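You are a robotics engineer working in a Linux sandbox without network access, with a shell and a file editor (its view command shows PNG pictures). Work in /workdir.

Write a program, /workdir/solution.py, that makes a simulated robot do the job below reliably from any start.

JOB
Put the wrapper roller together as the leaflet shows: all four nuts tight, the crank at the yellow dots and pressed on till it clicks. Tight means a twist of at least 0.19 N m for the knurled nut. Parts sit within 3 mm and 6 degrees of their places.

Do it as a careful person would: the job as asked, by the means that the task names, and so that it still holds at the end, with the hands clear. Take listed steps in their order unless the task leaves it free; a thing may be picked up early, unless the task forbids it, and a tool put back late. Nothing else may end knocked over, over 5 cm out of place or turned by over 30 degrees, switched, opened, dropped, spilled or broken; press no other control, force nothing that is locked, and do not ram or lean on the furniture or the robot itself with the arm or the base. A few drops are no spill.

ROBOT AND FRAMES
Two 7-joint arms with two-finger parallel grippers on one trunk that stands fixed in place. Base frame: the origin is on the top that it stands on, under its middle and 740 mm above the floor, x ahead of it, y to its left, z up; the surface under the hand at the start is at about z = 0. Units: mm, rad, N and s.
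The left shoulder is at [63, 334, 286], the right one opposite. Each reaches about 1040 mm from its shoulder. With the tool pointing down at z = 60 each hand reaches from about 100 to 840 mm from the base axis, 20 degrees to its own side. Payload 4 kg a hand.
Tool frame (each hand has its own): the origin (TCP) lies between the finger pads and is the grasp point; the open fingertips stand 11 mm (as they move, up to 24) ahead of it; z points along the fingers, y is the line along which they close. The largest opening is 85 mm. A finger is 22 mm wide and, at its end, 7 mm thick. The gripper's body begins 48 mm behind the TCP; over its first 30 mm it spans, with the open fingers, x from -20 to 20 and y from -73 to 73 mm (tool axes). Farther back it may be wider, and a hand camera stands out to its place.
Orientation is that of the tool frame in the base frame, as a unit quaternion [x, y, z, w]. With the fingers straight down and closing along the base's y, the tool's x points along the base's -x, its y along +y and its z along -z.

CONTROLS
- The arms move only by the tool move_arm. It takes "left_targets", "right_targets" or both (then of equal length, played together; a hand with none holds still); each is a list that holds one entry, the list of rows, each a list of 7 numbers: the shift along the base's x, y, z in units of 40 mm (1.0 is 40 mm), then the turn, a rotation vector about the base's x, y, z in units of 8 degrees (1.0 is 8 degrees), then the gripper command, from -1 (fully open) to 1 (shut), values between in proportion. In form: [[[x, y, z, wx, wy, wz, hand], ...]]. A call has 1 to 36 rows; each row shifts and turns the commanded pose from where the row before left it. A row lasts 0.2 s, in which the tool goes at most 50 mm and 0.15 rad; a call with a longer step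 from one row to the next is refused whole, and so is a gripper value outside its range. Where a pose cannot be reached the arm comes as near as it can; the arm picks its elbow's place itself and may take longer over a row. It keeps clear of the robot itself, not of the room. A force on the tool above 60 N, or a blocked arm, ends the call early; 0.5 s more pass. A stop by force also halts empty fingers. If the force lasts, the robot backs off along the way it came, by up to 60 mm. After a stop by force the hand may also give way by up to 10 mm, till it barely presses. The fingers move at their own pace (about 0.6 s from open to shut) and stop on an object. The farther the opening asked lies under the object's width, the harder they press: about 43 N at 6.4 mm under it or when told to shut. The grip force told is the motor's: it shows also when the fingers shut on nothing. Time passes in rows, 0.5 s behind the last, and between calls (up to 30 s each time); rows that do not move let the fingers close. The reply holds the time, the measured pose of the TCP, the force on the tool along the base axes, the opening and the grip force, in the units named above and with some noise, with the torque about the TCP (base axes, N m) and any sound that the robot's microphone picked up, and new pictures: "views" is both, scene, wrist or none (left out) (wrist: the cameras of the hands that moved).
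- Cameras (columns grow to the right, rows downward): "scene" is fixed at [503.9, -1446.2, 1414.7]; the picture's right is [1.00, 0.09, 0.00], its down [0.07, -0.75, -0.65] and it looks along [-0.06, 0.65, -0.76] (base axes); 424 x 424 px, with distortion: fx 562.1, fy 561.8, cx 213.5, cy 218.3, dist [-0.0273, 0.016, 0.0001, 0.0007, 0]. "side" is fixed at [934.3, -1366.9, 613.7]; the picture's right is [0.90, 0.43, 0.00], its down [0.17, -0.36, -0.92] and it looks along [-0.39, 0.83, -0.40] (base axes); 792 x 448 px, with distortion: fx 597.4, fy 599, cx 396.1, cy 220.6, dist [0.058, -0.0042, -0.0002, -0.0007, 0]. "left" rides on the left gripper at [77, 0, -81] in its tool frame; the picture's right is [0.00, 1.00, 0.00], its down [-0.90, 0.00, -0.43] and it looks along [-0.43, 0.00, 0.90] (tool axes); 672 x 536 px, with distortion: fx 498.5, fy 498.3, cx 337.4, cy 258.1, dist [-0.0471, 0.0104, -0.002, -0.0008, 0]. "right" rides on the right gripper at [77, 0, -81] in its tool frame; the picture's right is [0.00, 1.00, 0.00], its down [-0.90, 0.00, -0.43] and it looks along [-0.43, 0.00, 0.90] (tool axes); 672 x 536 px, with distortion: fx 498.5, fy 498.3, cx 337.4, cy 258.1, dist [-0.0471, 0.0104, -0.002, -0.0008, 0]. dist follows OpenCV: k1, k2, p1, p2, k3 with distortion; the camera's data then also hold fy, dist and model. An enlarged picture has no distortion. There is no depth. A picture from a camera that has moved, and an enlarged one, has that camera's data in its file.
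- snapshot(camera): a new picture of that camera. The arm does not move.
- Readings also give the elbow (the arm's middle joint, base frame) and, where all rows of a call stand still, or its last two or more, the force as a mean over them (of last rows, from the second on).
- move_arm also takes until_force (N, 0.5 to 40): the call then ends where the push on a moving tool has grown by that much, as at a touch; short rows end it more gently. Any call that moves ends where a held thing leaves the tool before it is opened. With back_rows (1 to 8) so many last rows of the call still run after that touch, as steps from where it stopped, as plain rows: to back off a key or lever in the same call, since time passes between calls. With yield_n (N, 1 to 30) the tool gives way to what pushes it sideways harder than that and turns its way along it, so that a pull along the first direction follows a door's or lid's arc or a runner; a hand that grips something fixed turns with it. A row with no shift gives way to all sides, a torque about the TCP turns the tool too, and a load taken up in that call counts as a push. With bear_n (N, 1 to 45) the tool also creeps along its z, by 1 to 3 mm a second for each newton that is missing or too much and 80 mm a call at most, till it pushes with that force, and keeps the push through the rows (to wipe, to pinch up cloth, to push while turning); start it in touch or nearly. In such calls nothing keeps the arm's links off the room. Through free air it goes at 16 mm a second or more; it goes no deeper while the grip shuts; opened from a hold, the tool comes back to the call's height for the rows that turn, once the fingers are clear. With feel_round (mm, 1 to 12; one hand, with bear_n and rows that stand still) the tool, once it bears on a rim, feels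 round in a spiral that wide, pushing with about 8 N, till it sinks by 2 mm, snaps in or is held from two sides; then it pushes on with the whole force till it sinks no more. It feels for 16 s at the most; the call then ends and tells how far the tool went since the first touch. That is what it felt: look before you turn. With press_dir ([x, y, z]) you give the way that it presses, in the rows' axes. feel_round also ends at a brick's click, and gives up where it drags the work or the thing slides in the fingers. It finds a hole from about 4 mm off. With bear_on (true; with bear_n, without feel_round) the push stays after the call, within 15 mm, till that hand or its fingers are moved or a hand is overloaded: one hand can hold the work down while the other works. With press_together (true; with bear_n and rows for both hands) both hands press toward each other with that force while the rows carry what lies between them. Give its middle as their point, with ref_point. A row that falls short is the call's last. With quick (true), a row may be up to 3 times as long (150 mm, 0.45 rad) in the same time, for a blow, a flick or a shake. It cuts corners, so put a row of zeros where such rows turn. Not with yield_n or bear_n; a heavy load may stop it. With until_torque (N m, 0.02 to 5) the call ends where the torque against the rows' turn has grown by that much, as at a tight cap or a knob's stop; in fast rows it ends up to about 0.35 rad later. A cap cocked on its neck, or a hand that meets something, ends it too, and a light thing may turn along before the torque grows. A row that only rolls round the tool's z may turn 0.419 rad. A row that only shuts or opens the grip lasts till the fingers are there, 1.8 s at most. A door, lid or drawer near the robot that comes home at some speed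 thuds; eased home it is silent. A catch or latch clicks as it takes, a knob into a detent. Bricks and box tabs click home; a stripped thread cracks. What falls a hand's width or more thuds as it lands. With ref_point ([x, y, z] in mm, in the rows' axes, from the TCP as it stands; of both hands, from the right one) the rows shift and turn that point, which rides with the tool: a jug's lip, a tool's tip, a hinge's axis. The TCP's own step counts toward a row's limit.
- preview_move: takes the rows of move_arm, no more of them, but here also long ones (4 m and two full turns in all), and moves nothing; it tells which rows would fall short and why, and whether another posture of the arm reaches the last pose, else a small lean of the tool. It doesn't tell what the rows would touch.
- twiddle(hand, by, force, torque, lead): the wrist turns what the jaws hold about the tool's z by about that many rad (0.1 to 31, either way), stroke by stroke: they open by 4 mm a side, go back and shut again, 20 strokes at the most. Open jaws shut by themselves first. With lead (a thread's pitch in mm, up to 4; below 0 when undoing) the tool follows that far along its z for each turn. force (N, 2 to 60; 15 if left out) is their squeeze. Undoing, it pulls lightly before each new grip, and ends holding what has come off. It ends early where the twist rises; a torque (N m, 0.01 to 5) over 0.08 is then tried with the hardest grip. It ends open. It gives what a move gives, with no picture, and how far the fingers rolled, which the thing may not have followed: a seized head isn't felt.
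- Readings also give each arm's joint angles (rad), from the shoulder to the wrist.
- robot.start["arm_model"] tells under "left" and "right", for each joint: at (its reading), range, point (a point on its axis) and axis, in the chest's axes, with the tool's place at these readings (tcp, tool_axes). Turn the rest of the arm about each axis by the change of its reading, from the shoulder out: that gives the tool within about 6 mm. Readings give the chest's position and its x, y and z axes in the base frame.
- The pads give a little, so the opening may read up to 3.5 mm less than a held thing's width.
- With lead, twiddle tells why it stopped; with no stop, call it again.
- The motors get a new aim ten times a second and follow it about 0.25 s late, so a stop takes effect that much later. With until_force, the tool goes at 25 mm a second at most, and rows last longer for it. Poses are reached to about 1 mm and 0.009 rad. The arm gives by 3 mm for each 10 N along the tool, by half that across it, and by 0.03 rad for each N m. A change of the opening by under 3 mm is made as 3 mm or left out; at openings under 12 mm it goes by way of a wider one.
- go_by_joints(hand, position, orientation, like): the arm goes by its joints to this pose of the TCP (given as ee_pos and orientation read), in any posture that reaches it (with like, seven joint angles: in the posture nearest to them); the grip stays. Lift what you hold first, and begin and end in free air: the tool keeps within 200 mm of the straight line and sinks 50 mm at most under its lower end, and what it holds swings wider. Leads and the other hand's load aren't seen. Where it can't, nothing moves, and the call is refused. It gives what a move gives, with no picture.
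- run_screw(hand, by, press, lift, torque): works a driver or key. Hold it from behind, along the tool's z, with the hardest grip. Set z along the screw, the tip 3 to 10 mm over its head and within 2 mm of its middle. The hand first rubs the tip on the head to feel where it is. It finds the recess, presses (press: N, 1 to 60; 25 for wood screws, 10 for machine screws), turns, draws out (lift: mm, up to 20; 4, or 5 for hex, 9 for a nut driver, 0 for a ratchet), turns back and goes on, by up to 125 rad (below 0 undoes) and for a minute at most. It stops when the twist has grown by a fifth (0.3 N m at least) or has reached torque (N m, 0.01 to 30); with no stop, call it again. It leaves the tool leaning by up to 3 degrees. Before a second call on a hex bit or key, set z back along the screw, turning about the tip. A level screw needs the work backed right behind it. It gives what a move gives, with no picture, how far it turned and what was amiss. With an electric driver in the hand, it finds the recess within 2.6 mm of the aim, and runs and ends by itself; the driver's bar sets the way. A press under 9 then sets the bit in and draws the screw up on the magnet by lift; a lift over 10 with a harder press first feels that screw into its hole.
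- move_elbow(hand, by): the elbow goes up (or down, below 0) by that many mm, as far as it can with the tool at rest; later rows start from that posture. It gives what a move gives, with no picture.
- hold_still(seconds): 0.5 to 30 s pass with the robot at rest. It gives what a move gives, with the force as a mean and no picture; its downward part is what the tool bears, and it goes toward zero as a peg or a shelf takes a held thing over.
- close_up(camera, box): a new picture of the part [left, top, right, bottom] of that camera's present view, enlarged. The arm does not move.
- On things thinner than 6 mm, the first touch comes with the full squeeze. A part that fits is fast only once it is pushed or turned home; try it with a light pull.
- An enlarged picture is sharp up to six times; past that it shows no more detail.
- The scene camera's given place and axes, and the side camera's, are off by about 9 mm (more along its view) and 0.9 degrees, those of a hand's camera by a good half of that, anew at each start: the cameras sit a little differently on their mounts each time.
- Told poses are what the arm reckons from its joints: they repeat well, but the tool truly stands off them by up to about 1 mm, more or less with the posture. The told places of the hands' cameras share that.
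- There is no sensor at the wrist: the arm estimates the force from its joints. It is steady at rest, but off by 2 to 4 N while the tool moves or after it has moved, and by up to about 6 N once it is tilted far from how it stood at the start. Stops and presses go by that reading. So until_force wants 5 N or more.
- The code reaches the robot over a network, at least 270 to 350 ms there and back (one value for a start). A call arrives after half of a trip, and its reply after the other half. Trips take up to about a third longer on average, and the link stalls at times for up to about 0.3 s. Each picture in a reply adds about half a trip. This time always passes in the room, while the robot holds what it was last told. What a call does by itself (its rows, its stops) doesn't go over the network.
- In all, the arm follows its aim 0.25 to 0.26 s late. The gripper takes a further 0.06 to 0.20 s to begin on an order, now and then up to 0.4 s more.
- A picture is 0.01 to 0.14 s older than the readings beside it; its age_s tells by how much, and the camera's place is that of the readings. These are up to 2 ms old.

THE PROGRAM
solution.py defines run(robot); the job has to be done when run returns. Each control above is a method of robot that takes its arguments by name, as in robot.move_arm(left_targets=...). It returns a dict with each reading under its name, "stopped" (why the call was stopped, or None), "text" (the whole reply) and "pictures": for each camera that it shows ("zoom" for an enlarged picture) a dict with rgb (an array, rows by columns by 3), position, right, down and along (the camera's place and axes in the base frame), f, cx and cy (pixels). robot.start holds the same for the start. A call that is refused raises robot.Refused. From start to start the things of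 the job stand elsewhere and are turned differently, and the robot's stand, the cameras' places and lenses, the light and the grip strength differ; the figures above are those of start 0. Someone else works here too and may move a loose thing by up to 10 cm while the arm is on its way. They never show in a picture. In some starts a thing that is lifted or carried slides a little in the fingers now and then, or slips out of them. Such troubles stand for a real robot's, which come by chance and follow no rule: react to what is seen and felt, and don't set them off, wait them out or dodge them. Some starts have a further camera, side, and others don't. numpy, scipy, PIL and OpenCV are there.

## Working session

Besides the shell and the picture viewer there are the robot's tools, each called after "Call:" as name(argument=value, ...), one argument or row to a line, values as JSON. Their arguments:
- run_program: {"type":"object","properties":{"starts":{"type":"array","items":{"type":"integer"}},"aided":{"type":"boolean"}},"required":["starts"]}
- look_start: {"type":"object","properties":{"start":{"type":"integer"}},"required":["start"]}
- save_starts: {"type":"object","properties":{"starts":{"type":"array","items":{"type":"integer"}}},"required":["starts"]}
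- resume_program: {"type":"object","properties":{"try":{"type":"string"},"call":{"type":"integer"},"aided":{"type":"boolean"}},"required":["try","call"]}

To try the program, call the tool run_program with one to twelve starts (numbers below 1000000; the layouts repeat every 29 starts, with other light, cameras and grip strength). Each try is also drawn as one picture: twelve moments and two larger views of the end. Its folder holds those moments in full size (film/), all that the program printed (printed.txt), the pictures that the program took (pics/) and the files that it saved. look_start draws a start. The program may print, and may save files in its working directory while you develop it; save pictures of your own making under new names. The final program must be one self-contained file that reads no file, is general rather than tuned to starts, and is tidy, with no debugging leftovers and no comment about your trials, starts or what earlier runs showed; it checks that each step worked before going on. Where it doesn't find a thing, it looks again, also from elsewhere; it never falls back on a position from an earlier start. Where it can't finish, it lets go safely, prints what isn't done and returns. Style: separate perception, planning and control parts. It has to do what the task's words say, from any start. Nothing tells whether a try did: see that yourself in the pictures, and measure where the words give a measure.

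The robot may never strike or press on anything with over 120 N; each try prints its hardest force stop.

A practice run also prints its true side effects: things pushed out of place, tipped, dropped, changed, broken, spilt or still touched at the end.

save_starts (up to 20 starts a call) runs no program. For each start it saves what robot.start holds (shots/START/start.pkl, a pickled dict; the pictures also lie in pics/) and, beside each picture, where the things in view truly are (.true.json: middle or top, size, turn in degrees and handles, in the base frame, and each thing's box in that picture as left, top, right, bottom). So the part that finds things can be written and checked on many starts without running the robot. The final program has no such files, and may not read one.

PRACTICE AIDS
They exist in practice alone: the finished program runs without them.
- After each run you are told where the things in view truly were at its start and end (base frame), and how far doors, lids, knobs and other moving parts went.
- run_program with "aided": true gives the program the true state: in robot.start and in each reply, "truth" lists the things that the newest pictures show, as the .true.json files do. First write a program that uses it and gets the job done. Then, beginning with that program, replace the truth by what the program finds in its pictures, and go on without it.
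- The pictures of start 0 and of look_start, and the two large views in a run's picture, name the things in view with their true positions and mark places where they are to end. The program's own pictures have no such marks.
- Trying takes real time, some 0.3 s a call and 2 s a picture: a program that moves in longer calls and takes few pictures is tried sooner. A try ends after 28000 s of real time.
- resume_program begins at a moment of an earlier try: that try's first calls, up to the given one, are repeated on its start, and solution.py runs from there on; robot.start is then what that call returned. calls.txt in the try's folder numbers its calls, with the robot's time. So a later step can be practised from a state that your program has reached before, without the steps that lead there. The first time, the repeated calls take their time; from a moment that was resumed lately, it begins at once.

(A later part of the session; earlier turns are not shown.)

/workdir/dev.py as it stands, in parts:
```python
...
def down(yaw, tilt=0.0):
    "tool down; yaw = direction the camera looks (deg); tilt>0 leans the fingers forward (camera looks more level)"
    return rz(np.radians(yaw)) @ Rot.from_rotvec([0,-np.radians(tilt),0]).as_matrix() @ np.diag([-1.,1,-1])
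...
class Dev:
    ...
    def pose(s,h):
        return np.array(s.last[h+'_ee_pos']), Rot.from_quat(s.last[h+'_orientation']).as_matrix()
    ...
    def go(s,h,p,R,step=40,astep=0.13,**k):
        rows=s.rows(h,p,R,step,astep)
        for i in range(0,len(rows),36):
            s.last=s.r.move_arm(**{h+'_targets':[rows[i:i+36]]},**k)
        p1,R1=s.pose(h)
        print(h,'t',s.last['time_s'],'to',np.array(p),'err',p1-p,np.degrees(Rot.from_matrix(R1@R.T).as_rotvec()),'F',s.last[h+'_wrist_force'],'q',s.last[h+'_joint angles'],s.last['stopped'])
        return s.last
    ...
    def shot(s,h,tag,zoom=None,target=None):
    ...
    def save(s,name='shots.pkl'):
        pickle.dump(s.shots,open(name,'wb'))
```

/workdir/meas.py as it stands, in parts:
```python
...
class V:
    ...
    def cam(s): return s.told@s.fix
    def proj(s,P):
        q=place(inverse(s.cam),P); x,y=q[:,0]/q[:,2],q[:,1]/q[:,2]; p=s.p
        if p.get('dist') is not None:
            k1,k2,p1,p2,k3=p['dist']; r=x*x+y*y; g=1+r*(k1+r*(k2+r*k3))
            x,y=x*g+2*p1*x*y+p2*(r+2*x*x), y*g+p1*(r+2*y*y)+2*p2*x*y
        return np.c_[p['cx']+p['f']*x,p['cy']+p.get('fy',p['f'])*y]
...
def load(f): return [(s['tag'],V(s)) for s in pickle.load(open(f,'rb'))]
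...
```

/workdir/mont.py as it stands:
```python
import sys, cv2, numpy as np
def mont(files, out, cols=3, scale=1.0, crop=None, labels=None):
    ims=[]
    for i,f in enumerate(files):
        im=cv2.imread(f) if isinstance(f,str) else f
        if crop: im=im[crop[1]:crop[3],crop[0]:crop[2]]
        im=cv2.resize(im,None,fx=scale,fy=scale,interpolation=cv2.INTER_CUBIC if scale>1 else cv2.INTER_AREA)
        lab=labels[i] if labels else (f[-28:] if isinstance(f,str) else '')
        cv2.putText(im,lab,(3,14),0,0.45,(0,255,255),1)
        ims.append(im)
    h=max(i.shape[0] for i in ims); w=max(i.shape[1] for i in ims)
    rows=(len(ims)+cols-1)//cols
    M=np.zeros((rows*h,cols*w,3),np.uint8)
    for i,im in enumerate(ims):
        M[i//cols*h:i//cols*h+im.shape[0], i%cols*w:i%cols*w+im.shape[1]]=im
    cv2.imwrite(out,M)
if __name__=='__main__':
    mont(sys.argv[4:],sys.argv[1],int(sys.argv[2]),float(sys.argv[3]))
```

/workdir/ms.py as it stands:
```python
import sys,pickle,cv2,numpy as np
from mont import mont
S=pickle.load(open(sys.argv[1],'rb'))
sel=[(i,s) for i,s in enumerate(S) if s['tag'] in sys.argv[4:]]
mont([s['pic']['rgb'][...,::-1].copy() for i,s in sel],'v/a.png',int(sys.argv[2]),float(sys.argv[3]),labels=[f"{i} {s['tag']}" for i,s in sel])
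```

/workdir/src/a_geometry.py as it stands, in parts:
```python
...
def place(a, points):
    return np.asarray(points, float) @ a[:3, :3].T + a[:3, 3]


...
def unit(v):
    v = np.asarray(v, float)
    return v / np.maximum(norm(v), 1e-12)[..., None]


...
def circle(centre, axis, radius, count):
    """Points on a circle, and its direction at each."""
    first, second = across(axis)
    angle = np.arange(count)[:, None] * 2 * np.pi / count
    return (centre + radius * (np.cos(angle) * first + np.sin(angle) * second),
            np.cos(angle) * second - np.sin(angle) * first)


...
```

View /workdir/v/a.png

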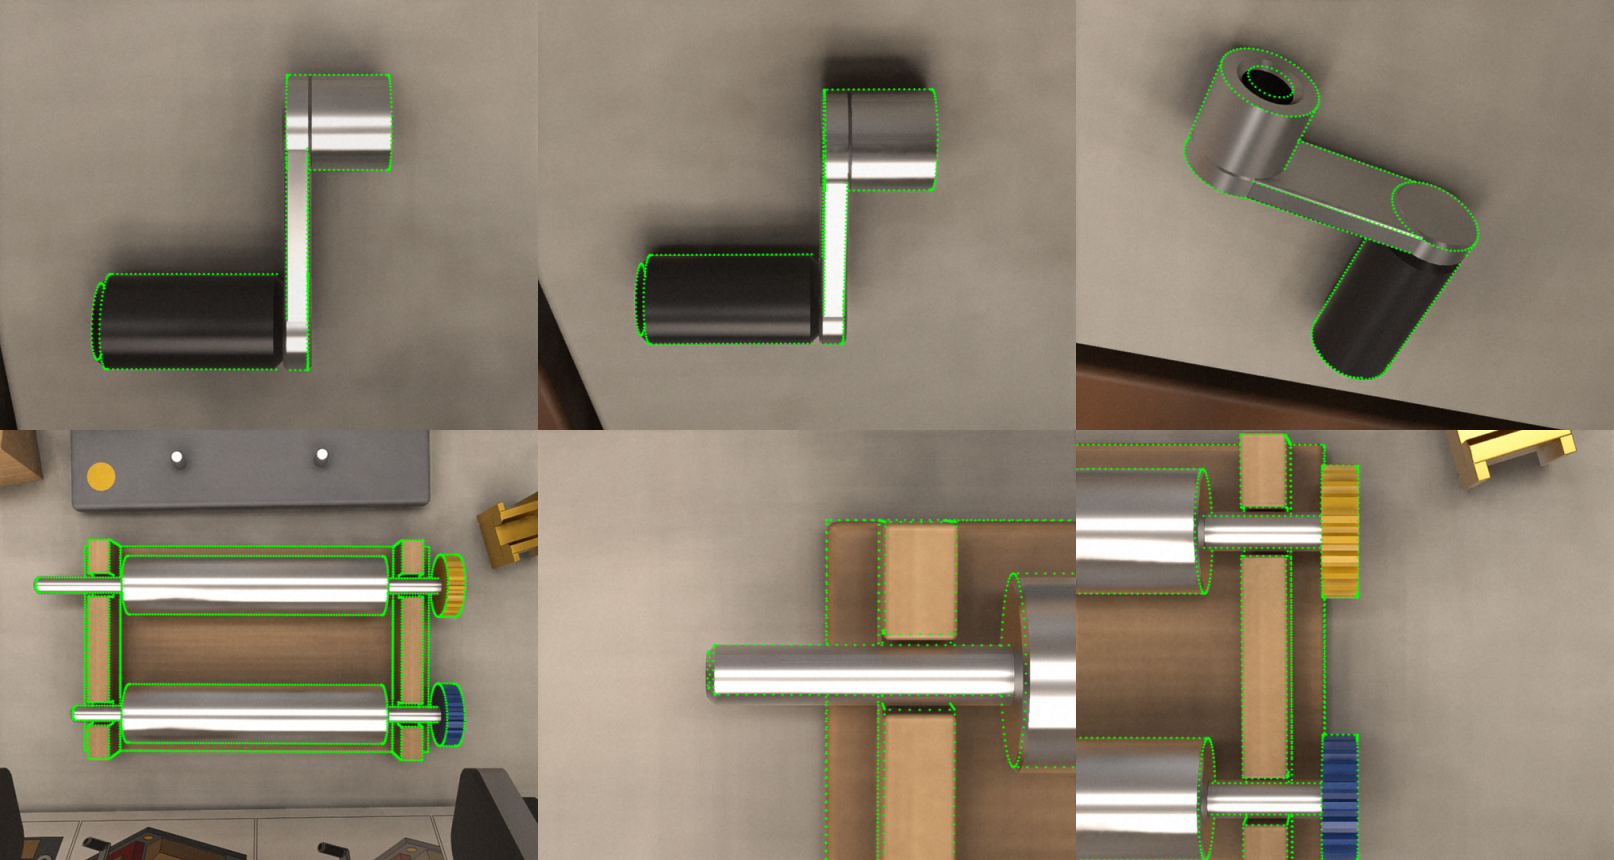

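```bash
cd /workdir
cat > solution.py <<'EOF'
import sys, os, time
sys.path.insert(0,'/workdir')
from dev import *
def run(robot):
    d=Dev(robot)
    d.go('left',[330,100,380],down(0))
    sc=robot.start['pictures']['side']
    def zoom(P,size,tag):
        q=np.array(P)-sc['position']; z=q@sc['along']; u=sc['cx']+sc['f']*(q@sc['right'])/z; v=sc['cy']+sc['f']*(q@sc['down'])/z; h=size*sc['f']/z/2
        r=robot.close_up(camera='side',box=[int(u-h*1.77),int(v-h),int(u+h*1.77),int(v+h)])
        d.shots.append(dict(tag=tag,pic=r['pictures']['zoom'],pos=d.last['right_ee_pos'],quat=d.last['right_orientation']))
        return r
    P=np.array([600,-650,340.]); az=np.degrees(np.arctan2(*(sc['position']-P)[1::-1]))
    print(az)
    d.go('right',P,down(az+90))
    for i in range(4):
        r=robot.hold_still(seconds=0.5); print(r['time_s'],r['right_ee_pos'],r['right_orientation'],r['right_wrist_force'])
    print(r['text'][-300:]); d.last=r
    r=zoom(P+[0,0,80],250,'g'); print(r.keys())
    print(robot.snapshot(camera='right').keys())
    d.go('right',P,down(az+180))
    for g in (-1,0.05,0.6):
        d.grip['right']=g
        d.last=robot.move_arm(right_targets=[[[0,0,0,0,0,0,g]]]); print(d.last['right_finger_gap'],d.last['time_s'],d.last['right_ee_pos'])
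        zoom(P+[0,0,60],200,'g')
    # commanded pose: many small calls
    for i in range(3):
        d.last=robot.move_arm(right_targets=[[[0,0,-0.25,0,0,0,-1]]]); print(d.last['time_s'],d.last['right_ee_pos'])
    r=robot.hold_still(seconds=1); print(r['right_ee_pos']); d.last=r; d.grip['right']=-1
    print(robot.preview_move(right_targets=[[[-12,5,-7,0,0,0,-1]]]))
    d.go('right',[450,-350,350],down(140,45)); d.shot('right','room')
    d.go('right',[450,-350,350],down(100,55)); d.shot('right','room')
    d.save()
EOF
```

```text
(no output)
```

Call:
run_program(
  starts=[10],
)

```text
start 10: the program crashed; ended at 10 s after 7 calls; force stops 0; side effects: none; picture: runs/006_start10/film.png
truly, at the start (base frame, mm): side frame middle [229.0, -301.0, 44.0], turned -40.0 degrees; bridge bar middle [54.0, -429.0, 6.0], turned -35.0 degrees; bearing block middle [320.0, -210.0, 17.0], turned 151.0 degrees; bearing block middle [219.0, -142.0, 17.0], turned -30.0 degrees; dough ramp middle [196.0, -488.0, 29.0], turned 100.0 degrees; side frame middle [389.0, -537.0, 44.0], turned -46.0 degrees; bridge bar middle [525.0, -577.0, 6.0], turned 35.0 degrees; bearing block middle [611.0, -420.0, 17.0], turned 77.0 degrees; bearing block middle [355.0, -729.0, 17.0], turned -9.0 degrees; dough ramp middle [527.0, -486.0, 29.0], turned -37.0 degrees; drive roller middle [449.0, -298.0, 29.0], turned 44.0 degrees; pressure roller middle [492.0, -242.0, 29.0], turned 44.0 degrees; knurled nut middle [231.0, -214.0, 7.0], turned 115.0 degrees; knurled nut middle [505.0, -623.0, 7.0], turned -29.0 degrees; knurled nut middle [599.0, -612.0, 7.0], turned -148.0 degrees; crank middle [720.0, -491.0, 10.0], turned 36.0 degrees
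truly, at the end (base frame, mm): side frame middle [229.0, -301.0, 44.0], turned -40.0 degrees; bridge bar middle [54.0, -429.0, 6.0], turned -35.0 degrees; bearing block middle [320.0, -210.0, 17.0], turned 151.0 degrees; bearing block middle [219.0, -142.0, 17.0], turned -30.0 degrees; dough ramp middle [196.0, -488.0, 29.0], turned 100.0 degrees; side frame middle [389.0, -537.0, 44.0], turned -46.0 degrees; bridge bar middle [525.0, -577.0, 6.0], turned 35.0 degrees; bearing block middle [611.0, -420.0, 17.0], turned 77.0 degrees; bearing block middle [355.0, -729.0, 17.0], turned -9.0 degrees; dough ramp middle [527.0, -486.0, 29.0], turned -37.0 degrees; drive roller middle [449.0, -298.0, 29.0], turned 44.0 degrees; pressure roller middle [492.0, -242.0, 29.0], turned 44.0 degrees; knurled nut middle [231.0, -214.0, 7.0], turned 115.0 degrees; knurled nut middle [505.0, -623.0, 7.0], turned -29.0 degrees; knurled nut middle [599.0, -612.0, 7.0], turned -148.0 degrees; crank middle [720.0, -491.0, 10.0], turned 36.0 degrees
left t 2.0 to [330 100 380] err [-0.5  0.7 -0.1] [-0.11  0.    0.  ] F [0.4, -1.1, 0.2] q [0.567, 0.099, -0.148, 1.522, 0.012, 1.52, 2.426] None
-69.44263926910867
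right t 4.1 to [ 600. -650.  340.] err [0.4 0.6 0.2] [-0.13  0.09  0.18] F [2.9, -0.7, 0.4] q [-0.478, 0.904, 0.346, 0.337, -0.284, 1.918, -2.182] None
5.5 [600.4, -649.7, 340.1] [-0.18, 0.984, -0.001, 0.0] [2.6, -1.0, 1.0]
6.8 [600.4, -649.7, 340.0] [-0.18, 0.984, -0.001, 0.0] [2.6, -1.0, 1.0]
8.2 [600.4, -649.7, 340.0] [-0.18, 0.984, -0.001, 0.0] [2.6, -1.0, 1.0]
9.6 [600.4, -649.7, 340.0] [-0.18, 0.984, -0.001, 0.0] [2.6, -1.2, 1.1]
-1.03, 1.06]
right_torque: [0.08, 0.3, 0.05]
right_finger_gap: 85.2
right_gripper_force: 0.0
right_joint angles: [-0.478, 0.902, 0.346, 0.34, -0.284, 1.915, -2.182]
right_elbow: [352.0, -486.8, 545.0]
chest position: [-0.1, -0.1, 285.8]
chest axes: [[1.0, 0.0, 0.0], [0.0, 1.0, 0.0], [0.0, 0.0, 1.0]]
Traceback (most recent call last):
  File "solution.py", line 19, in run
    r=zoom(P+[0,0,80],250,'g'); print(r.keys())
  File "solution.py", line 10, in zoom
    r=robot.close_up(camera='side',box=[int(u-h*1.77),int(v-h),int(u+h*1.77),int(v+h)])
Refused: -204 is not a number from 0 to 448
```

```bash
cd /workdir; sed -i 's/P=np.array(\[600,-650,340.\])/P=np.array([480,-480,130.])/; s/box=\[int(u-h\*1.77),int(v-h),/box=[int(u-h*1.77),max(0,int(v-h)),/; s/for i in range(4):/for i in range(2):/' solution.py
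```

```text
(no output)
```

Call:
run_program(
  starts=[10],
  aided=true,
)

```text
start 10: the program ran to its end; ended at 31 s after 22 calls; force stops 0; side effects: none; picture: runs/007_start10/film.png
truly, at the start (base frame, mm): side frame middle [229.0, -301.0, 44.0], turned -40.0 degrees; bridge bar middle [54.0, -429.0, 6.0], turned -35.0 degrees; bearing block middle [320.0, -210.0, 17.0], turned 151.0 degrees; bearing block middle [219.0, -142.0, 17.0], turned -30.0 degrees; dough ramp middle [196.0, -488.0, 29.0], turned 100.0 degrees; side frame middle [389.0, -537.0, 44.0], turned -46.0 degrees; bridge bar middle [525.0, -577.0, 6.0], turned 35.0 degrees; bearing block middle [611.0, -420.0, 17.0], turned 77.0 degrees; bearing block middle [355.0, -729.0, 17.0], turned -9.0 degrees; dough ramp middle [527.0, -486.0, 29.0], turned -37.0 degrees; drive roller middle [449.0, -298.0, 29.0], turned 44.0 degrees; pressure roller middle [492.0, -242.0, 29.0], turned 44.0 degrees; knurled nut middle [231.0, -214.0, 7.0], turned 115.0 degrees; knurled nut middle [505.0, -623.0, 7.0], turned -29.0 degrees; knurled nut middle [599.0, -612.0, 7.0], turned -148.0 degrees; crank middle [720.0, -491.0, 10.0], turned 36.0 degrees
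truly, at the end (base frame, mm): side frame middle [229.0, -301.0, 44.0], turned -40.0 degrees; bridge bar middle [54.0, -429.0, 6.0], turned -35.0 degrees; bearing block middle [320.0, -210.0, 17.0], turned 151.0 degrees; bearing block middle [219.0, -142.0, 17.0], turned -30.0 degrees; dough ramp middle [196.0, -488.0, 29.0], turned 100.0 degrees; side frame middle [389.0, -537.0, 44.0], turned -46.0 degrees; bridge bar middle [525.0, -577.0, 6.0], turned 35.0 degrees; bearing block middle [611.0, -420.0, 17.0], turned 77.0 degrees; bearing block middle [355.0, -729.0, 17.0], turned -9.0 degrees; dough ramp middle [527.0, -486.0, 29.0], turned -37.0 degrees; drive roller middle [449.0, -298.0, 29.0], turned 44.0 degrees; pressure roller middle [492.0, -242.0, 29.0], turned 44.0 degrees; knurled nut middle [170.0, -247.0, 7.0], turned 67.0 degrees; knurled nut middle [231.0, -214.0, 7.0], turned 115.0 degrees; knurled nut middle [505.0, -623.0, 7.0], turned -29.0 degrees; knurled nut middle [599.0, -612.0, 7.0], turned -148.0 degrees
 [229.0, -301.0, 44.0], 'size': [18.0, 82.0, 88.0], 'yaw': -40.0, 'tilt': 0, 'foot_top_z': [0.0, 89.0]}, {'name': 'bridge bar', 'centre': [54.0, -429.0, 6.0], 'size': [18.0, 82.0, 12.0], 'yaw': -35.0, 'tilt': 0, 'foot_top_z': [0.0, 12.0]}, {'name': 'bearing block', 'centre': [320.0, -210.0, 17.0], 'size': [26.0, 33.0, 33.0], 'yaw': 151.0, 'tilt': 0, 'foot_top_z': [0.0, 33.0]}, {'name': 'bearing block', 'centre': [219.0, -142.0, 17.0], 'size': [26.0, 33.0, 33.0], 'yaw': -30.0, 'tilt': 0, 'foot_top_z': [0.0, 33.0]}, {'name': 'dough ramp', 'centre': [196.0, -488.0, 29.0], 'size': [132.0, 40.0, 58.0], 'yaw': 100.0, 'tilt': 0, 'foot_top_z': [0.0, 58.0]}, {'name': 'side frame', 'centre': [389.0, -537.0, 44.0], 'size': [18.0, 82.0, 88.0], 'yaw':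 -46.0, 'tilt': 0, 'foot_top_z': [0.0, 89.0]}, {'name': 'bridge bar', 'centre': [525.0, -577.0, 6.0], 'size': [18.0, 82.0, 12.0], 'yaw': 35.0, 'tilt': 0, 'foot_top_z': [0.0, 12.0]}, {'name': 'bearing block', 'centre': [611.0, -420.0, 17.0], 'size': [26.0, 33.0, 33.0], 'yaw': 77.0, 'tilt': 0, 'foot_top_z': [0.0, 33.0]}, {'name': 'bearing block', 'centre': [355.0, -729.0, 17.0], 'size': [26.0, 33.0, 33.0], 'yaw': -9.0, 'tilt': 0, 'foot_top_z': [0.0, 33.0]}, {'name': 'dough ramp', 'centre': [527.0, -486.0, 29.0], 'size': [132.0, 40.0, 58.0], 'yaw': -37.0, 'tilt': 0, 'foot_top_z': [0.0, 58.0]}, {'name': 'drive roller', 'centre': [449.0, -298.0, 29.0], 'size': [32.0, 32.0, 229.0], 'yaw': 44.0, 'tilt': 90, 'foot_top_z': [13.0, 45.0]}, {'name': 'pressure roller', 'centre': [492.0, -242.0, 29.0], 'size': [32.0, 32.0, 209.0], 'yaw': 44.0, 'tilt': 90, 'foot_top_z': [13.0, 45.0]}, {'name': 'knurled nut', 'centre': [170.0, -247.0, 7.0], 'size': [25.0, 24.0, 14.0], 'yaw': 67.0, 'tilt': 0, 'foot_top_z': [0.0, 14.0]}, {'name': 'knurled nut', 'centre': [231.0, -214.0, 7.0], 'size': [25.0, 24.0, 14.0], 'yaw': 115.0, 'tilt': 0, 'foot_top_z': [0.0, 14.0]}, {'name': 'knurled nut', 'centre': [505.0, -623.0, 7.0], 'size': [25.0, 24.0, 14.0], 'yaw': -29.0, 'tilt': 0, 'foot_top_z': [0.0, 14.0]}, {'name': 'knurled nut', 'centre': [599.0, -612.0, 7.0], 'size': [25.0, 24.0, 14.0], 'yaw': -148.0, 'tilt': 0, 'foot_top_z': [0.0, 14.0]}], 'pictures': {}}
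right t 27.9 to [ 450 -350  350] err [ 1.3 -5.  -8.7] [-1.29 -1.19 -0.84] F [-0.8, -1.7, 1.0] q [-0.628, 0.806, -0.819, 1.018, 0.0, 2.049, -0.881] None
right t 30.5 to [ 450 -350  350] err [ 0.1 -0.8 -1.1] [ 0.02 -0.01 -0.31] F [0.9, -1.0, 1.9] q [-0.986, 0.67, -0.763, 1.389, -0.412, 1.676, -1.11] None
```

```bash
cd /workdir; cut -c1-420 runs/007_start10/printed.txt | tail -n +4 | grep -v "^right_\|^chest" | head -24; python3 - <<'EOF'
from meas import *
from mont import mont
ims=[]
for s in pickle.load(open('runs/007_start10/shots.pkl','rb')):
    v=V(s); im=v.rgb[...,::-1].copy()
    if s['tag']=='g':
        im=cv2.convertScaleAbs(im,alpha=1.8)
        for z in range(-160,41,20):
            for w in range(-120,121,20):
                u=v.proj(place(v.tool,[(w,0,z) if not ims else (0,w,z)]))[0]
                cv2.circle(im,(int(u[0]),int(u[1])),2,(0,0,255) if z==0 or w==0 else (0,255,0),-1)
    ims.append(im)
mont(ims,'v/a.png',2,1.1)
EOF
```

```text
6.2 [479.7, -480.9, 130.4] [-0.215, 0.977, -0.001, -0.001] [2.5, -0.3, 1.4]
7.6 [479.7, -480.9, 130.4] [-0.215, 0.977, -0.002, 0.0] [2.4, -0.1, 1.4]
3, 1.35]
dict_keys(['stopped', 'text', '2.21 times; it has an f, cx and cy of its own', 'truth', 'pictures'])
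dict_keys(['stopped', 'text', 'taken', 'truth', 'pictures'])
right t 12.9 to [ 480. -480.  130.] err [0.1 0.9 0.3] [-0.25  0.03 -0.14] F [0.5, -1.3, 0.8] q [-0.433, 0.534, -0.133, 1.77, 0.096, 0.845, -0.887] None
85.2 14.0 [480.2, -479.2, 130.4]
40.3 16.3 [480.2, -479.2, 130.3]
16.4 18.3 [480.2, -479.2, 130.3]
20.6 [479.4, -479.0, 120.3]
21.7 [479.0, -478.9, 110.4]
22.7 [479.4, -479.0, 100.2]
[479.5, -479.1, 100.4]
{'stopped': None, 'text': 'right hand would fall short: row 1 (row 1: joint 4 at its end (1 is at the shoulder); short by 358.0 mm and 0.0 rad; no clear posture reaches the last pose from here; it does with the tool turned by [0.227, -0.471, 0.0] rad about the base axes)', 'right hand would fall short': 'row 1 (row 1: joint 4 at its end (1 is at the shoulder); short by 358.0 mm and 0.0 rad; no clear posture reaches t
right t 27.9 to [ 450 -350  350] err [ 1.3 -5.  -8.7] [-1.29 -1.19 -0.84] F [-0.8, -1.7, 1.0] q [-0.628, 0.806, -0.819, 1.018, 0.0, 2.049, -0.881] None
right t 30.5 to [ 450 -350  350] err [ 0.1 -0.8 -1.1] [ 0.02 -0.01 -0.31] F [0.9, -1.0, 1.9] q [-0.986, 0.67, -0.763, 1.389, -0.412, 1.676, -1.11] None
```

View /workdir/v/a.png

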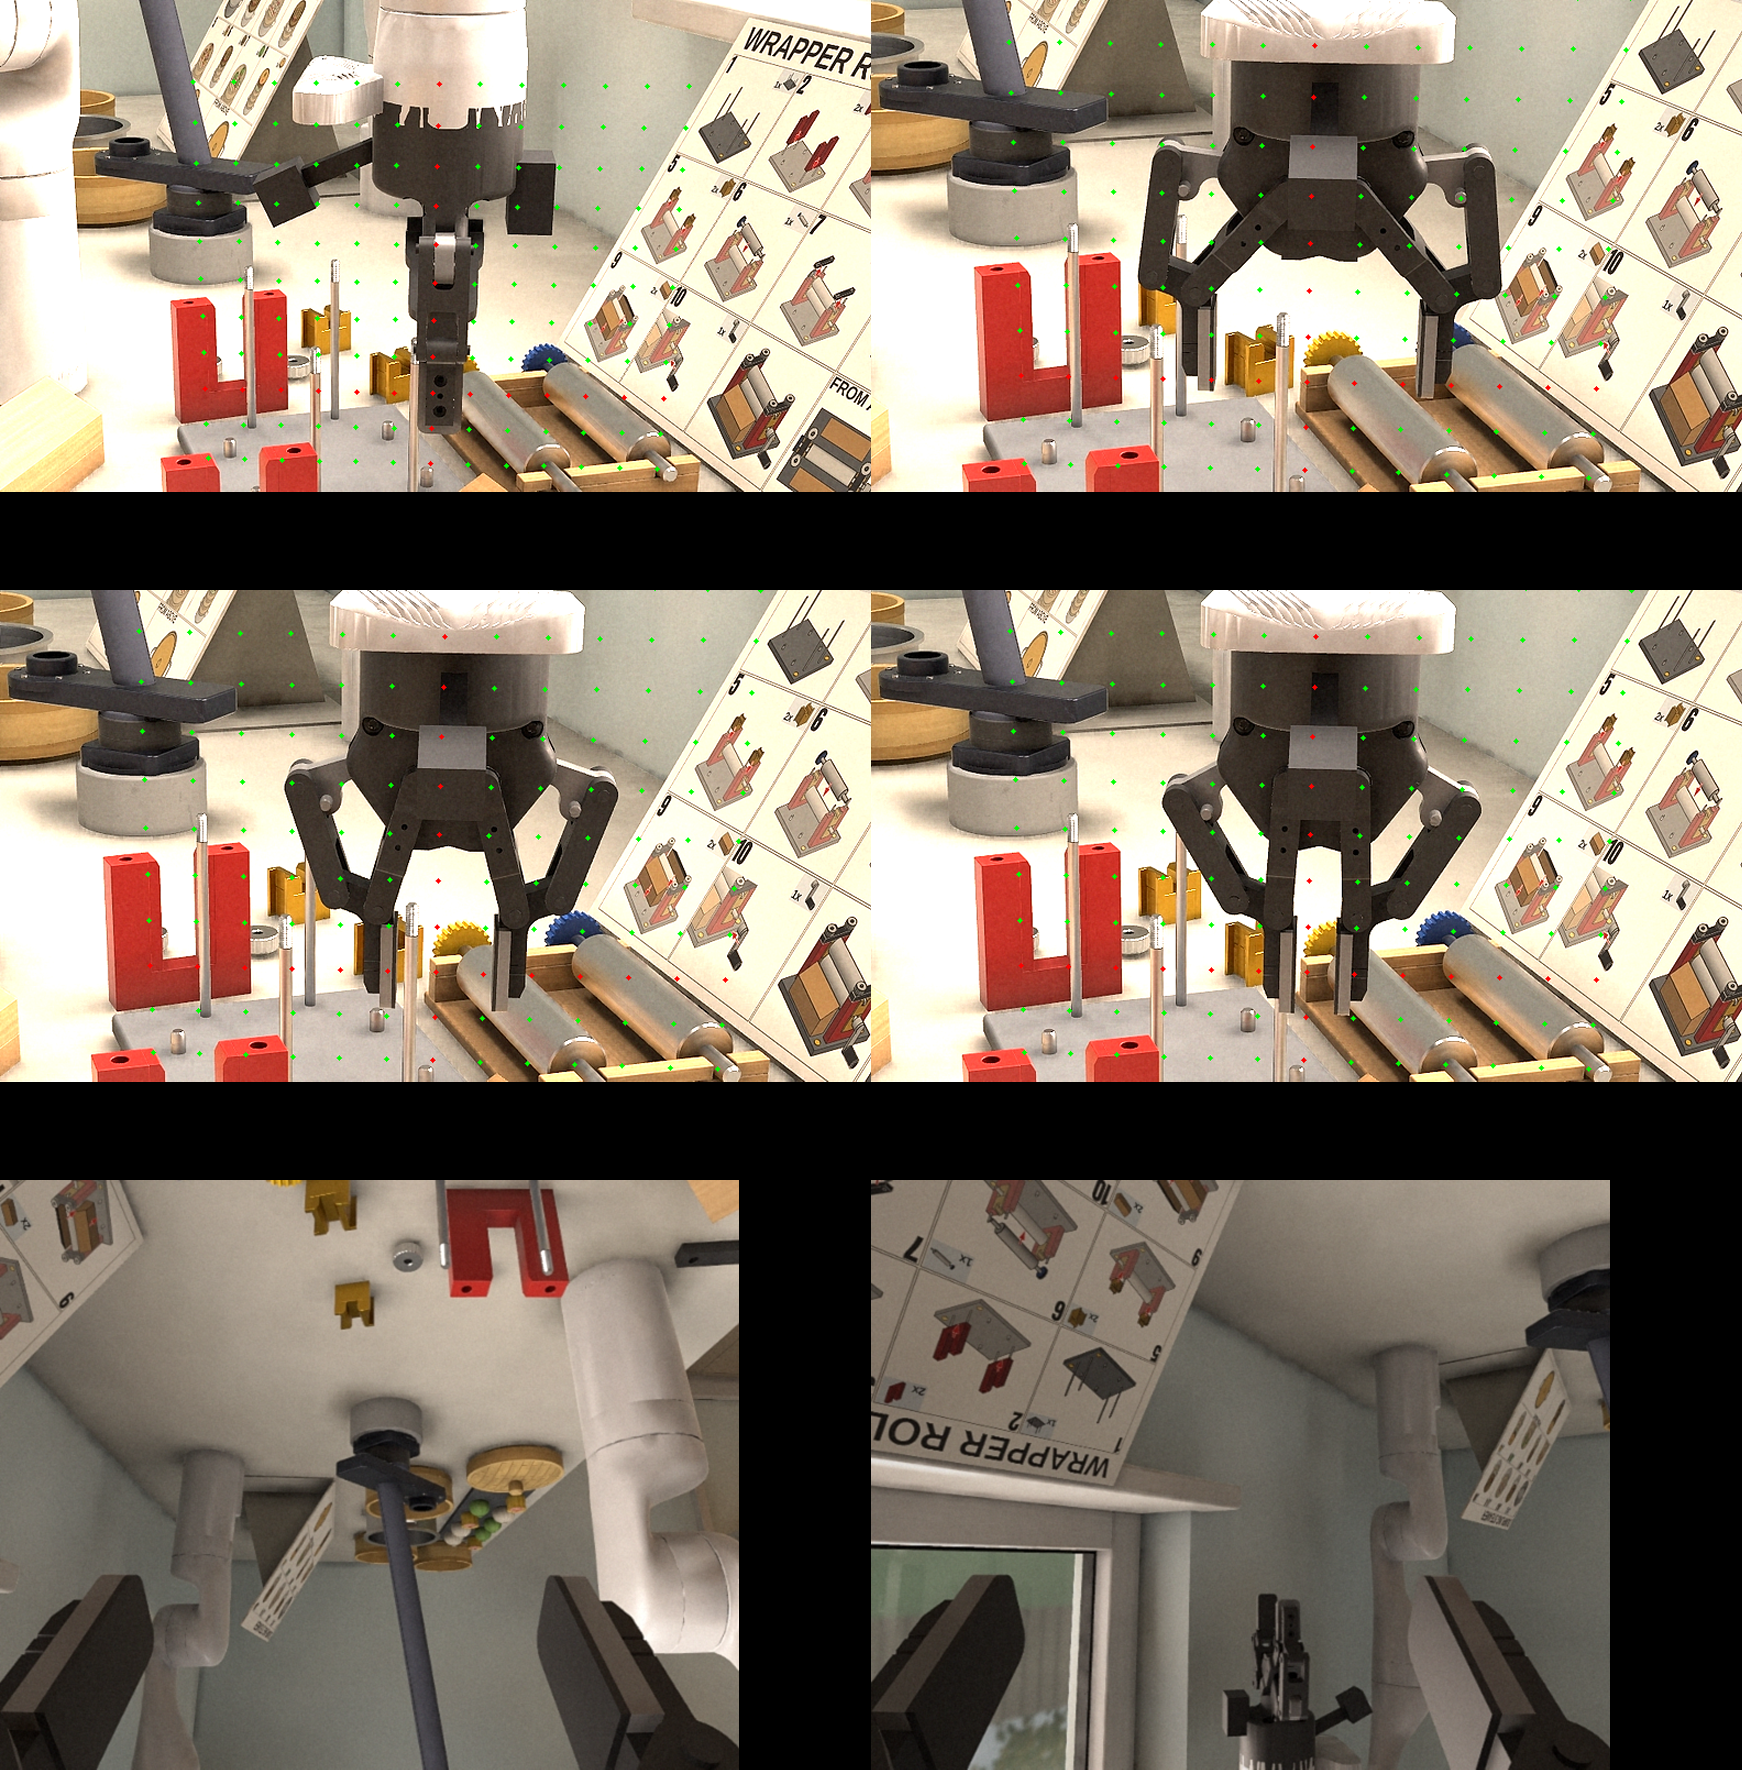

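```bash
cd /workdir
cat > solution.py <<'EOF'
import sys, os, time
sys.path.insert(0,'/workdir')
from dev import *
def run(robot):
    d=Dev(robot)
    d.go('left',[330,100,380],down(0))
    d.go('right',[420,-450,260],down(120)); 
    p0,R0=d.pose('right'); cmd=np.array([420,-450,260.]); R=down(225)
    d.go('right',cmd,R)
    def step(s,n=1,w=(0,0,0),**k):
        nonlocal cmd
        cmd=cmd+s
        d.last=robot.move_arm(right_targets=[[list(np.array(s)/40/n)+list(np.array(w)/8/n)+[-1]]*n],**k)
        p,Rm=d.pose('right'); print(np.array(s),'t',d.last['time_s'],'err',p-cmd,np.degrees(Rot.from_matrix(Rm@R.T).as_rotvec()),d.last['right_wrist_force'],d.last['stopped'])
    step([0,0,0]); step([0,0,0],3)
    for i in range(3): step([0,0,-10.])
    for i in range(2): step([0,0,-10.],4)
    step([0,0,-10.],1,until_force=10)
    for i in range(3): step([0,0,-1.])
    for s in ([.5,0,0],[.5,0,0],[.5,0,0],[-.5,0,0],[-.5,0,0],[-.5,0,0],[0,.5,0],[0,.5,0],[0,-.5,0],[0,-.5,0]): step(s)
    for i in range(2): step([0,0,-3.])
    step([0,0,0],1,(0.3,0,0)); step([0,0,0],1,(0.3,0,0)); step([0,0,0],1,(-0.6,0,0))
    for i in range(2): step([0,0,10.])
    for g in (-0.5,0,0.25,0.5,0.75,0.9,1,0.5,0.45,0.42,0.35):
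        d.last=robot.move_arm(right_targets=[[[0,0,0,0,0,0,g]]]); print(g,d.last['right_finger_gap'],d.last['right_gripper_force'],d.last['time_s'])
    d.go('right',[300,-150,330],down(200)); 
    for yaw,p in ((200,[230,-120,250]),(140,[200,-180,250]),(260,[130,130,280])):
        d.go('right',p,down(yaw,15)); robot.hold_still(seconds=0.5); d.shot('right','post')
    d.save()
EOF
```

```text
(no output)
```

Call:
run_program(
  starts=[10],
)

```text
start 10: the program ran to its end; ended at 79 s after 52 calls; force stops 0; side effects: none; picture: runs/008_start10/film.png
truly, at the start (base frame, mm): side frame middle [229.0, -301.0, 44.0], turned -40.0 degrees; bridge bar middle [54.0, -429.0, 6.0], turned -35.0 degrees; bearing block middle [320.0, -210.0, 17.0], turned 151.0 degrees; bearing block middle [219.0, -142.0, 17.0], turned -30.0 degrees; dough ramp middle [196.0, -488.0, 29.0], turned 100.0 degrees; side frame middle [389.0, -537.0, 44.0], turned -46.0 degrees; bridge bar middle [525.0, -577.0, 6.0], turned 35.0 degrees; bearing block middle [611.0, -420.0, 17.0], turned 77.0 degrees; bearing block middle [355.0, -729.0, 17.0], turned -9.0 degrees; dough ramp middle [527.0, -486.0, 29.0], turned -37.0 degrees; drive roller middle [449.0, -298.0, 29.0], turned 44.0 degrees; pressure roller middle [492.0, -242.0, 29.0], turned 44.0 degrees; knurled nut middle [231.0, -214.0, 7.0], turned 115.0 degrees; knurled nut middle [505.0, -623.0, 7.0], turned -29.0 degrees; knurled nut middle [599.0, -612.0, 7.0], turned -148.0 degrees; crank middle [720.0, -491.0, 10.0], turned 36.0 degrees
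truly, at the end (base frame, mm): side frame middle [229.0, -301.0, 44.0], turned -40.0 degrees; bridge bar middle [54.0, -429.0, 6.0], turned -35.0 degrees; bearing block middle [320.0, -210.0, 17.0], turned 151.0 degrees; bearing block middle [219.0, -142.0, 17.0], turned -30.0 degrees; dough ramp middle [196.0, -488.0, 29.0], turned 100.0 degrees; side frame middle [389.0, -537.0, 44.0], turned -46.0 degrees; bridge bar middle [525.0, -577.0, 6.0], turned 35.0 degrees; bearing block middle [611.0, -420.0, 17.0], turned 77.0 degrees; bearing block middle [355.0, -729.0, 17.0], turned -9.0 degrees; dough ramp middle [527.0, -486.0, 29.0], turned -37.0 degrees; drive roller middle [449.0, -298.0, 29.0], turned 44.0 degrees; pressure roller middle [492.0, -242.0, 29.0], turned 44.0 degrees; knurled nut middle [170.0, -247.0, 7.0], turned 67.0 degrees; knurled nut middle [231.0, -214.0, 7.0], turned 115.0 degrees; knurled nut middle [505.0, -623.0, 7.0], turned -29.0 degrees; knurled nut middle [599.0, -612.0, 7.0], turned -148.0 degrees
1.8, 2.1] None
[ 0.  0. -1.] t 22.0 err [ 0.3 -0.2 -0.4] [ 0.17  0.19 -0.33] [1.5, -2.0, 1.7] None
[ 0.  0. -1.] t 23.2 err [ 0.  -0.1 -0.6] [ 0.17  0.19 -0.33] [0.7, -2.4, 1.8] None
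[ 0.  0. -1.] t 24.5 err [-0.4 -0.2 -0.5] [ 0.17  0.19 -0.33] [0.1, -3.1, 1.7] None
[0.5 0.  0. ] t 25.6 err [-0.8 -0.2 -0.4] [ 0.17  0.19 -0.33] [0.0, -3.2, 1.7] None
[0.5 0.  0. ] t 26.7 err [ 0.  -0.3 -0.5] [ 0.17  0.19 -0.33] [0.5, -2.3, 1.7] None
[0.5 0.  0. ] t 27.8 err [-0.6 -0.3 -0.5] [ 0.17  0.19 -0.33] [0.6, -2.3, 1.8] None
[-0.5  0.   0. ] t 28.9 err [-0.1 -0.3 -0.5] [ 0.17  0.19 -0.33] [0.6, -2.4, 1.8] None
[-0.5  0.   0. ] t 29.9 err [ 0.4 -0.3 -0.5] [ 0.17  0.19 -0.33] [0.8, -2.5, 1.7] None
[-0.5  0.   0. ] t 31.0 err [-0.1 -0.1 -0.4] [ 0.17  0.19 -0.33] [0.7, -2.2, 1.6] None
[0.  0.5 0. ] t 32.0 err [-0.1 -0.6 -0.4] [ 0.17  0.19 -0.33] [0.8, -2.2, 1.8] None
[0.  0.5 0. ] t 33.1 err [-0.1 -0.1 -0.7] [ 0.17  0.19 -0.33] [0.2, -1.3, 1.1] None
[ 0.  -0.5  0. ] t 34.2 err [-0.2 -1.  -0.4] [ 0.17  0.19 -0.33] [1.2, -1.2, 0.9] None
[ 0.  -0.5  0. ] t 35.3 err [-0.2 -0.4 -0.5] [ 0.17  0.19 -0.33] [1.3, -1.2, 1.0] None
[ 0.  0. -3.] t 36.4 err [ 0.1 -0.3 -1. ] [ 0.17  0.19 -0.33] [0.7, -0.1, 1.2] None
[ 0.  0. -3.] t 37.5 err [-0.4  0.  -0.9] [ 0.17  0.19 -0.33] [1.6, -1.5, 1.0] None
[0 0 0] t 38.6 err [ 0.   0.  -0.5] [ 0.17  0.19 -0.33] [1.3, -1.5, 1.5] None
[0 0 0] t 39.7 err [ 0.  -0.1 -0.5] [ 0.62  0.01 -0.33] [1.6, -0.5, 1.2] None
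[0 0 0] t 40.8 err [ 0.  -0.1 -0.7] [ 0.17  0.19 -0.33] [1.2, -0.1, 0.9] None
[ 0.  0. 10.] t 41.9 err [-0.5  0.  -0.6] [ 0.17  0.19 -0.33] [1.8, -1.8, 2.3] None
[ 0.  0. 10.] t 42.9 err [ 0.  -0.1 -0.4] [ 0.15 -0.06 -0.33] [-0.9, -0.6, 2.1] None
-0.5 64.5 0.1 44.4
0 42.5 0.0 45.8
0.25 32.5 0.0 47.3
0.5 21.1 0.1 48.8
0.75 10.5 0.0 50.2
0.9 4.3 0.1 51.5
1 0.0 24.1 53.1
0.5 20.8 0.0 54.6
0.45 23.9 0.0 56.2
0.42 23.9 0.0 57.2
0.35 27.9 0.1 58.8
right t 61.5 to [ 300 -150  330] err [-0.1 -0.9  0. ] [ 0.13 -0.09  0.28] F [1.0, -1.3, -0.3] q [-0.012, -0.005, -0.637, 1.789, -0.003, 1.354, -0.271] None
right t 63.0 to [ 230 -120  250] err [-0.1 -0.2 -0.3] [-0.4  -0.01 -0.07] F [0.2, -0.4, 2.3] q [0.168, 0.229, -0.723, 1.899, 0.021, 1.3, -0.555] None
right t 67.6 to [ 200 -180  250] err [ 1.1  1.  -0.4] [ 0.27 -0.05 -0.05] F [0.6, 0.2, 1.8] q [-0.093, -0.12, -0.471, 2.192, -0.309, 1.197, -0.937] None
right t 77.1 to [130 130 280] err [-1.3  0.8  0. ] [-0.19 -0.17 -0.13] F [0.7, -2.3, -0.1] q [1.709, 0.632, 0.565, 1.161, -0.269, 1.693, 0.204] None
```

```bash
cd /workdir; cut -c1-200 runs/008_start10/printed.txt | head -32;  python3 ms.py runs/008_start10/shots.pkl 3 0.9 post
```

```text
left t 2.0 to [330 100 380] err [-0.5  0.7 -0.1] [-0.11  0.    0.  ] F [0.4, -1.1, 0.2] q [0.567, 0.099, -0.148, 1.522, 0.012, 1.52, 2.426] None
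right t 6.2 to [ 420 -450  260] err [-0.3 -0.2  1.5] [-0.04  0.16  0.25] F [1.5, -1.1, 3.0] q [-0.314, 0.22, 0.014, 1.763, -0.002, 1.162, -0.716] None
right t 10.3 to [ 420. -450.  260.] err [ 0.2  0.2 -0.5] [ 0.17  0.19 -0.33] F [1.6, -1.5, 2.0] q [-0.52, 0.236, -0.241, 1.758, 0.059, 1.159, 1.044] None
[0 0 0] t 11.4 err [ 0.1 -0.6 -0.6] [ 0.17  0.19 -0.33] [1.9, -2.0, 2.0] None
[0 0 0] t 12.8 err [ 0.1 -0.6 -0.5] [ 0.17  0.19 -0.33] [2.0, -2.1, 2.0] None
[  0.   0. -10.] t 14.0 err [-0.9 -0.7 -1.3] [ 0.17  0.19 -0.33] [1.7, -0.4, 2.8] None
[  0.   0. -10.] t 15.1 err [-0.2  0.2 -0.6] [ 0.17  0.19 -0.33] [0.8, -2.5, 1.9] None
[  0.   0. -10.] t 16.2 err [-0.1  0.1 -0.5] [ 0.17  0.19 -0.33] [2.0, 0.5, 2.7] None
[  0.   0. -10.] t 18.0 err [ 0.   0.  -1.3] [ 0.17  0.19 -0.33] [1.1, -1.2, 1.3] None
[  0.   0. -10.] t 19.6 err [ 0.  -0.3 -0.2] [ 0.17  0.19 -0.33] [1.0, -0.2, 2.0] None
[  0.   0. -10.] t 20.9 err [-0.3  0.  -0.8] [ 0.17  0.19 -0.33] [0.7, -1.8, 2.1] None
[ 0.  0. -1.] t 22.0 err [ 0.3 -0.2 -0.4] [ 0.17  0.19 -0.33] [1.5, -2.0, 1.7] None
[ 0.  0. -1.] t 23.2 err [ 0.  -0.1 -0.6] [ 0.17  0.19 -0.33] [0.7, -2.4, 1.8] None
[ 0.  0. -1.] t 24.5 err [-0.4 -0.2 -0.5] [ 0.17  0.19 -0.33] [0.1, -3.1, 1.7] None
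[0.5 0.  0. ] t 25.6 err [-0.8 -0.2 -0.4] [ 0.17  0.19 -0.33] [0.0, -3.2, 1.7] None
[0.5 0.  0. ] t 26.7 err [ 0.  -0.3 -0.5] [ 0.17  0.19 -0.33] [0.5, -2.3, 1.7] None
[0.5 0.  0. ] t 27.8 err [-0.6 -0.3 -0.5] [ 0.17  0.19 -0.33] [0.6, -2.3, 1.8] None
[-0.5  0.   0. ] t 28.9 err [-0.1 -0.3 -0.5] [ 0.17  0.19 -0.33] [0.6, -2.4, 1.8] None
[-0.5  0.   0. ] t 29.9 err [ 0.4 -0.3 -0.5] [ 0.17  0.19 -0.33] [0.8, -2.5, 1.7] None
[-0.5  0.   0. ] t 31.0 err [-0.1 -0.1 -0.4] [ 0.17  0.19 -0.33] [0.7, -2.2, 1.6] None
[0.  0.5 0. ] t 32.0 err [-0.1 -0.6 -0.4] [ 0.17  0.19 -0.33] [0.8, -2.2, 1.8] None
[0.  0.5 0. ] t 33.1 err [-0.1 -0.1 -0.7] [ 0.17  0.19 -0.33] [0.2, -1.3, 1.1] None
[ 0.  -0.5  0. ] t 34.2 err [-0.2 -1.  -0.4] [ 0.17  0.19 -0.33] [1.2, -1.2, 0.9] None
[ 0.  -0.5  0. ] t 35.3 err [-0.2 -0.4 -0.5] [ 0.17  0.19 -0.33] [1.3, -1.2, 1.0] None
[ 0.  0. -3.] t 36.4 err [ 0.1 -0.3 -1. ] [ 0.17  0.19 -0.33] [0.7, -0.1, 1.2] None
[ 0.  0. -3.] t 37.5 err [-0.4  0.  -0.9] [ 0.17  0.19 -0.33] [1.6, -1.5, 1.0] None
[0 0 0] t 38.6 err [ 0.   0.  -0.5] [ 0.17  0.19 -0.33] [1.3, -1.5, 1.5] None
[0 0 0] t 39.7 err [ 0.  -0.1 -0.5] [ 0.62  0.01 -0.33] [1.6, -0.5, 1.2] None
[0 0 0] t 40.8 err [ 0.  -0.1 -0.7] [ 0.17  0.19 -0.33] [1.2, -0.1, 0.9] None
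[ 0.  0. 10.] t 41.9 err [-0.5  0.  -0.6] [ 0.17  0.19 -0.33] [1.8, -1.8, 2.3] None
[ 0.  0. 10.] t 42.9 err [ 0.  -0.1 -0.4] [ 0.15 -0.06 -0.33] [-0.9, -0.6, 2.1] None
-0.5 64.5 0.1 44.4
```

View /workdir/v/a.png

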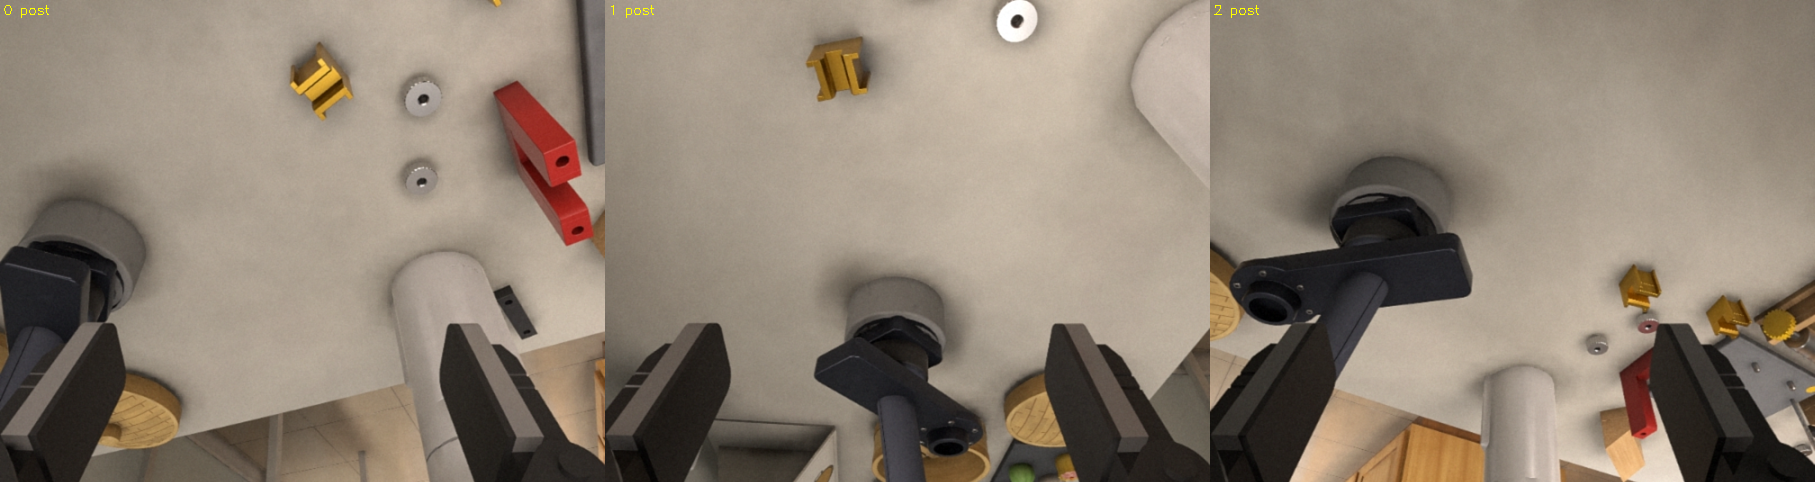

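```bash
cd /workdir; cat > m4.py <<'EOF'
from meas import *
fix=pickle.load(open('fix.pkl','rb'))['plate']
A=[v for t,v in load('runs/008_start10/shots.pkl')]
for v in A: v.fix=fix
def ray(v,x,y):
    i=A.index(v) if v in A else 0
    u=np.array([[(x-605*i)/.9,y/.9]]); p=v.p
    n=cv2.undistortPoints(u[None],np.array([[p['f'],0,p['cx']],[0,p['fy'],p['cy']],[0,0,1]]),np.array(p['dist']))[0,0]
    return v.cam[:3,3],unit(v.cam[:3,:3]@np.r_[n,1])
def tri(*obs):
    M=0;b=0
    for i,x,y in obs:
        o,d=ray(A[i],x,y); P=np.eye(3)-np.outer(d,d); M=M+P;b=b+P@o
    return np.linalg.solve(M,b)
print('knob',tri((1,948,443),(2,1270,307)))
print('bar corners',tri((1,815,373),(2,1471,292),(0,2,268)),tri((1,852,345),(2,1452,236),(0,88,262)))
print('pole foot',tri((1,897,408),(2,1362,290),(0,36,342)))
for i,x,y in [(0,75,200),(1,897,278),(2,1392,157),(0,440,251),(1,1132,85),(2,1520,367)]:
    o,d=ray(A[i],x,y); print(o-d*o[2]/d[2])
# pole direction from the fixed cameras of other starts
import json
def fixed(s,c,x,y):
    p=json.load(open(f'shots/{s}/pics/000_{c}.json')); d=np.array(p['right'])*(x-p['cx'])/p['f']+np.array(p['down'])*(y-p['cy'])/p['f']+p['along']; o=np.array(p['position']); return o-d*o[1]/d[1]
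print(fixed(0,'side',283,75),fixed(0,'side',293,130),fixed(0,'scene',28,0),fixed(0,'scene',85,125))
EOF
python3 m4.py
```

```text
knob [-79.08   2.91 115.01]
bar corners [ 86.48   7.57 122.7 ] [56.82 -4.83 68.92]
pole foot [ -4.03   3.48 109.03]
[50.39 16.67  0.  ]
[ 35.87 -30.31   0.  ]
[13.46 48.75 -0.  ]
[  98.61 -309.07    0.  ]
[  73.23 -287.97    0.  ]
[  63.73 -287.82    0.  ]
[-58.24   0.   330.96] [-37.87   0.   179.23] [-145.42    0.    617.74] [-60.89   0.   172.21]
```

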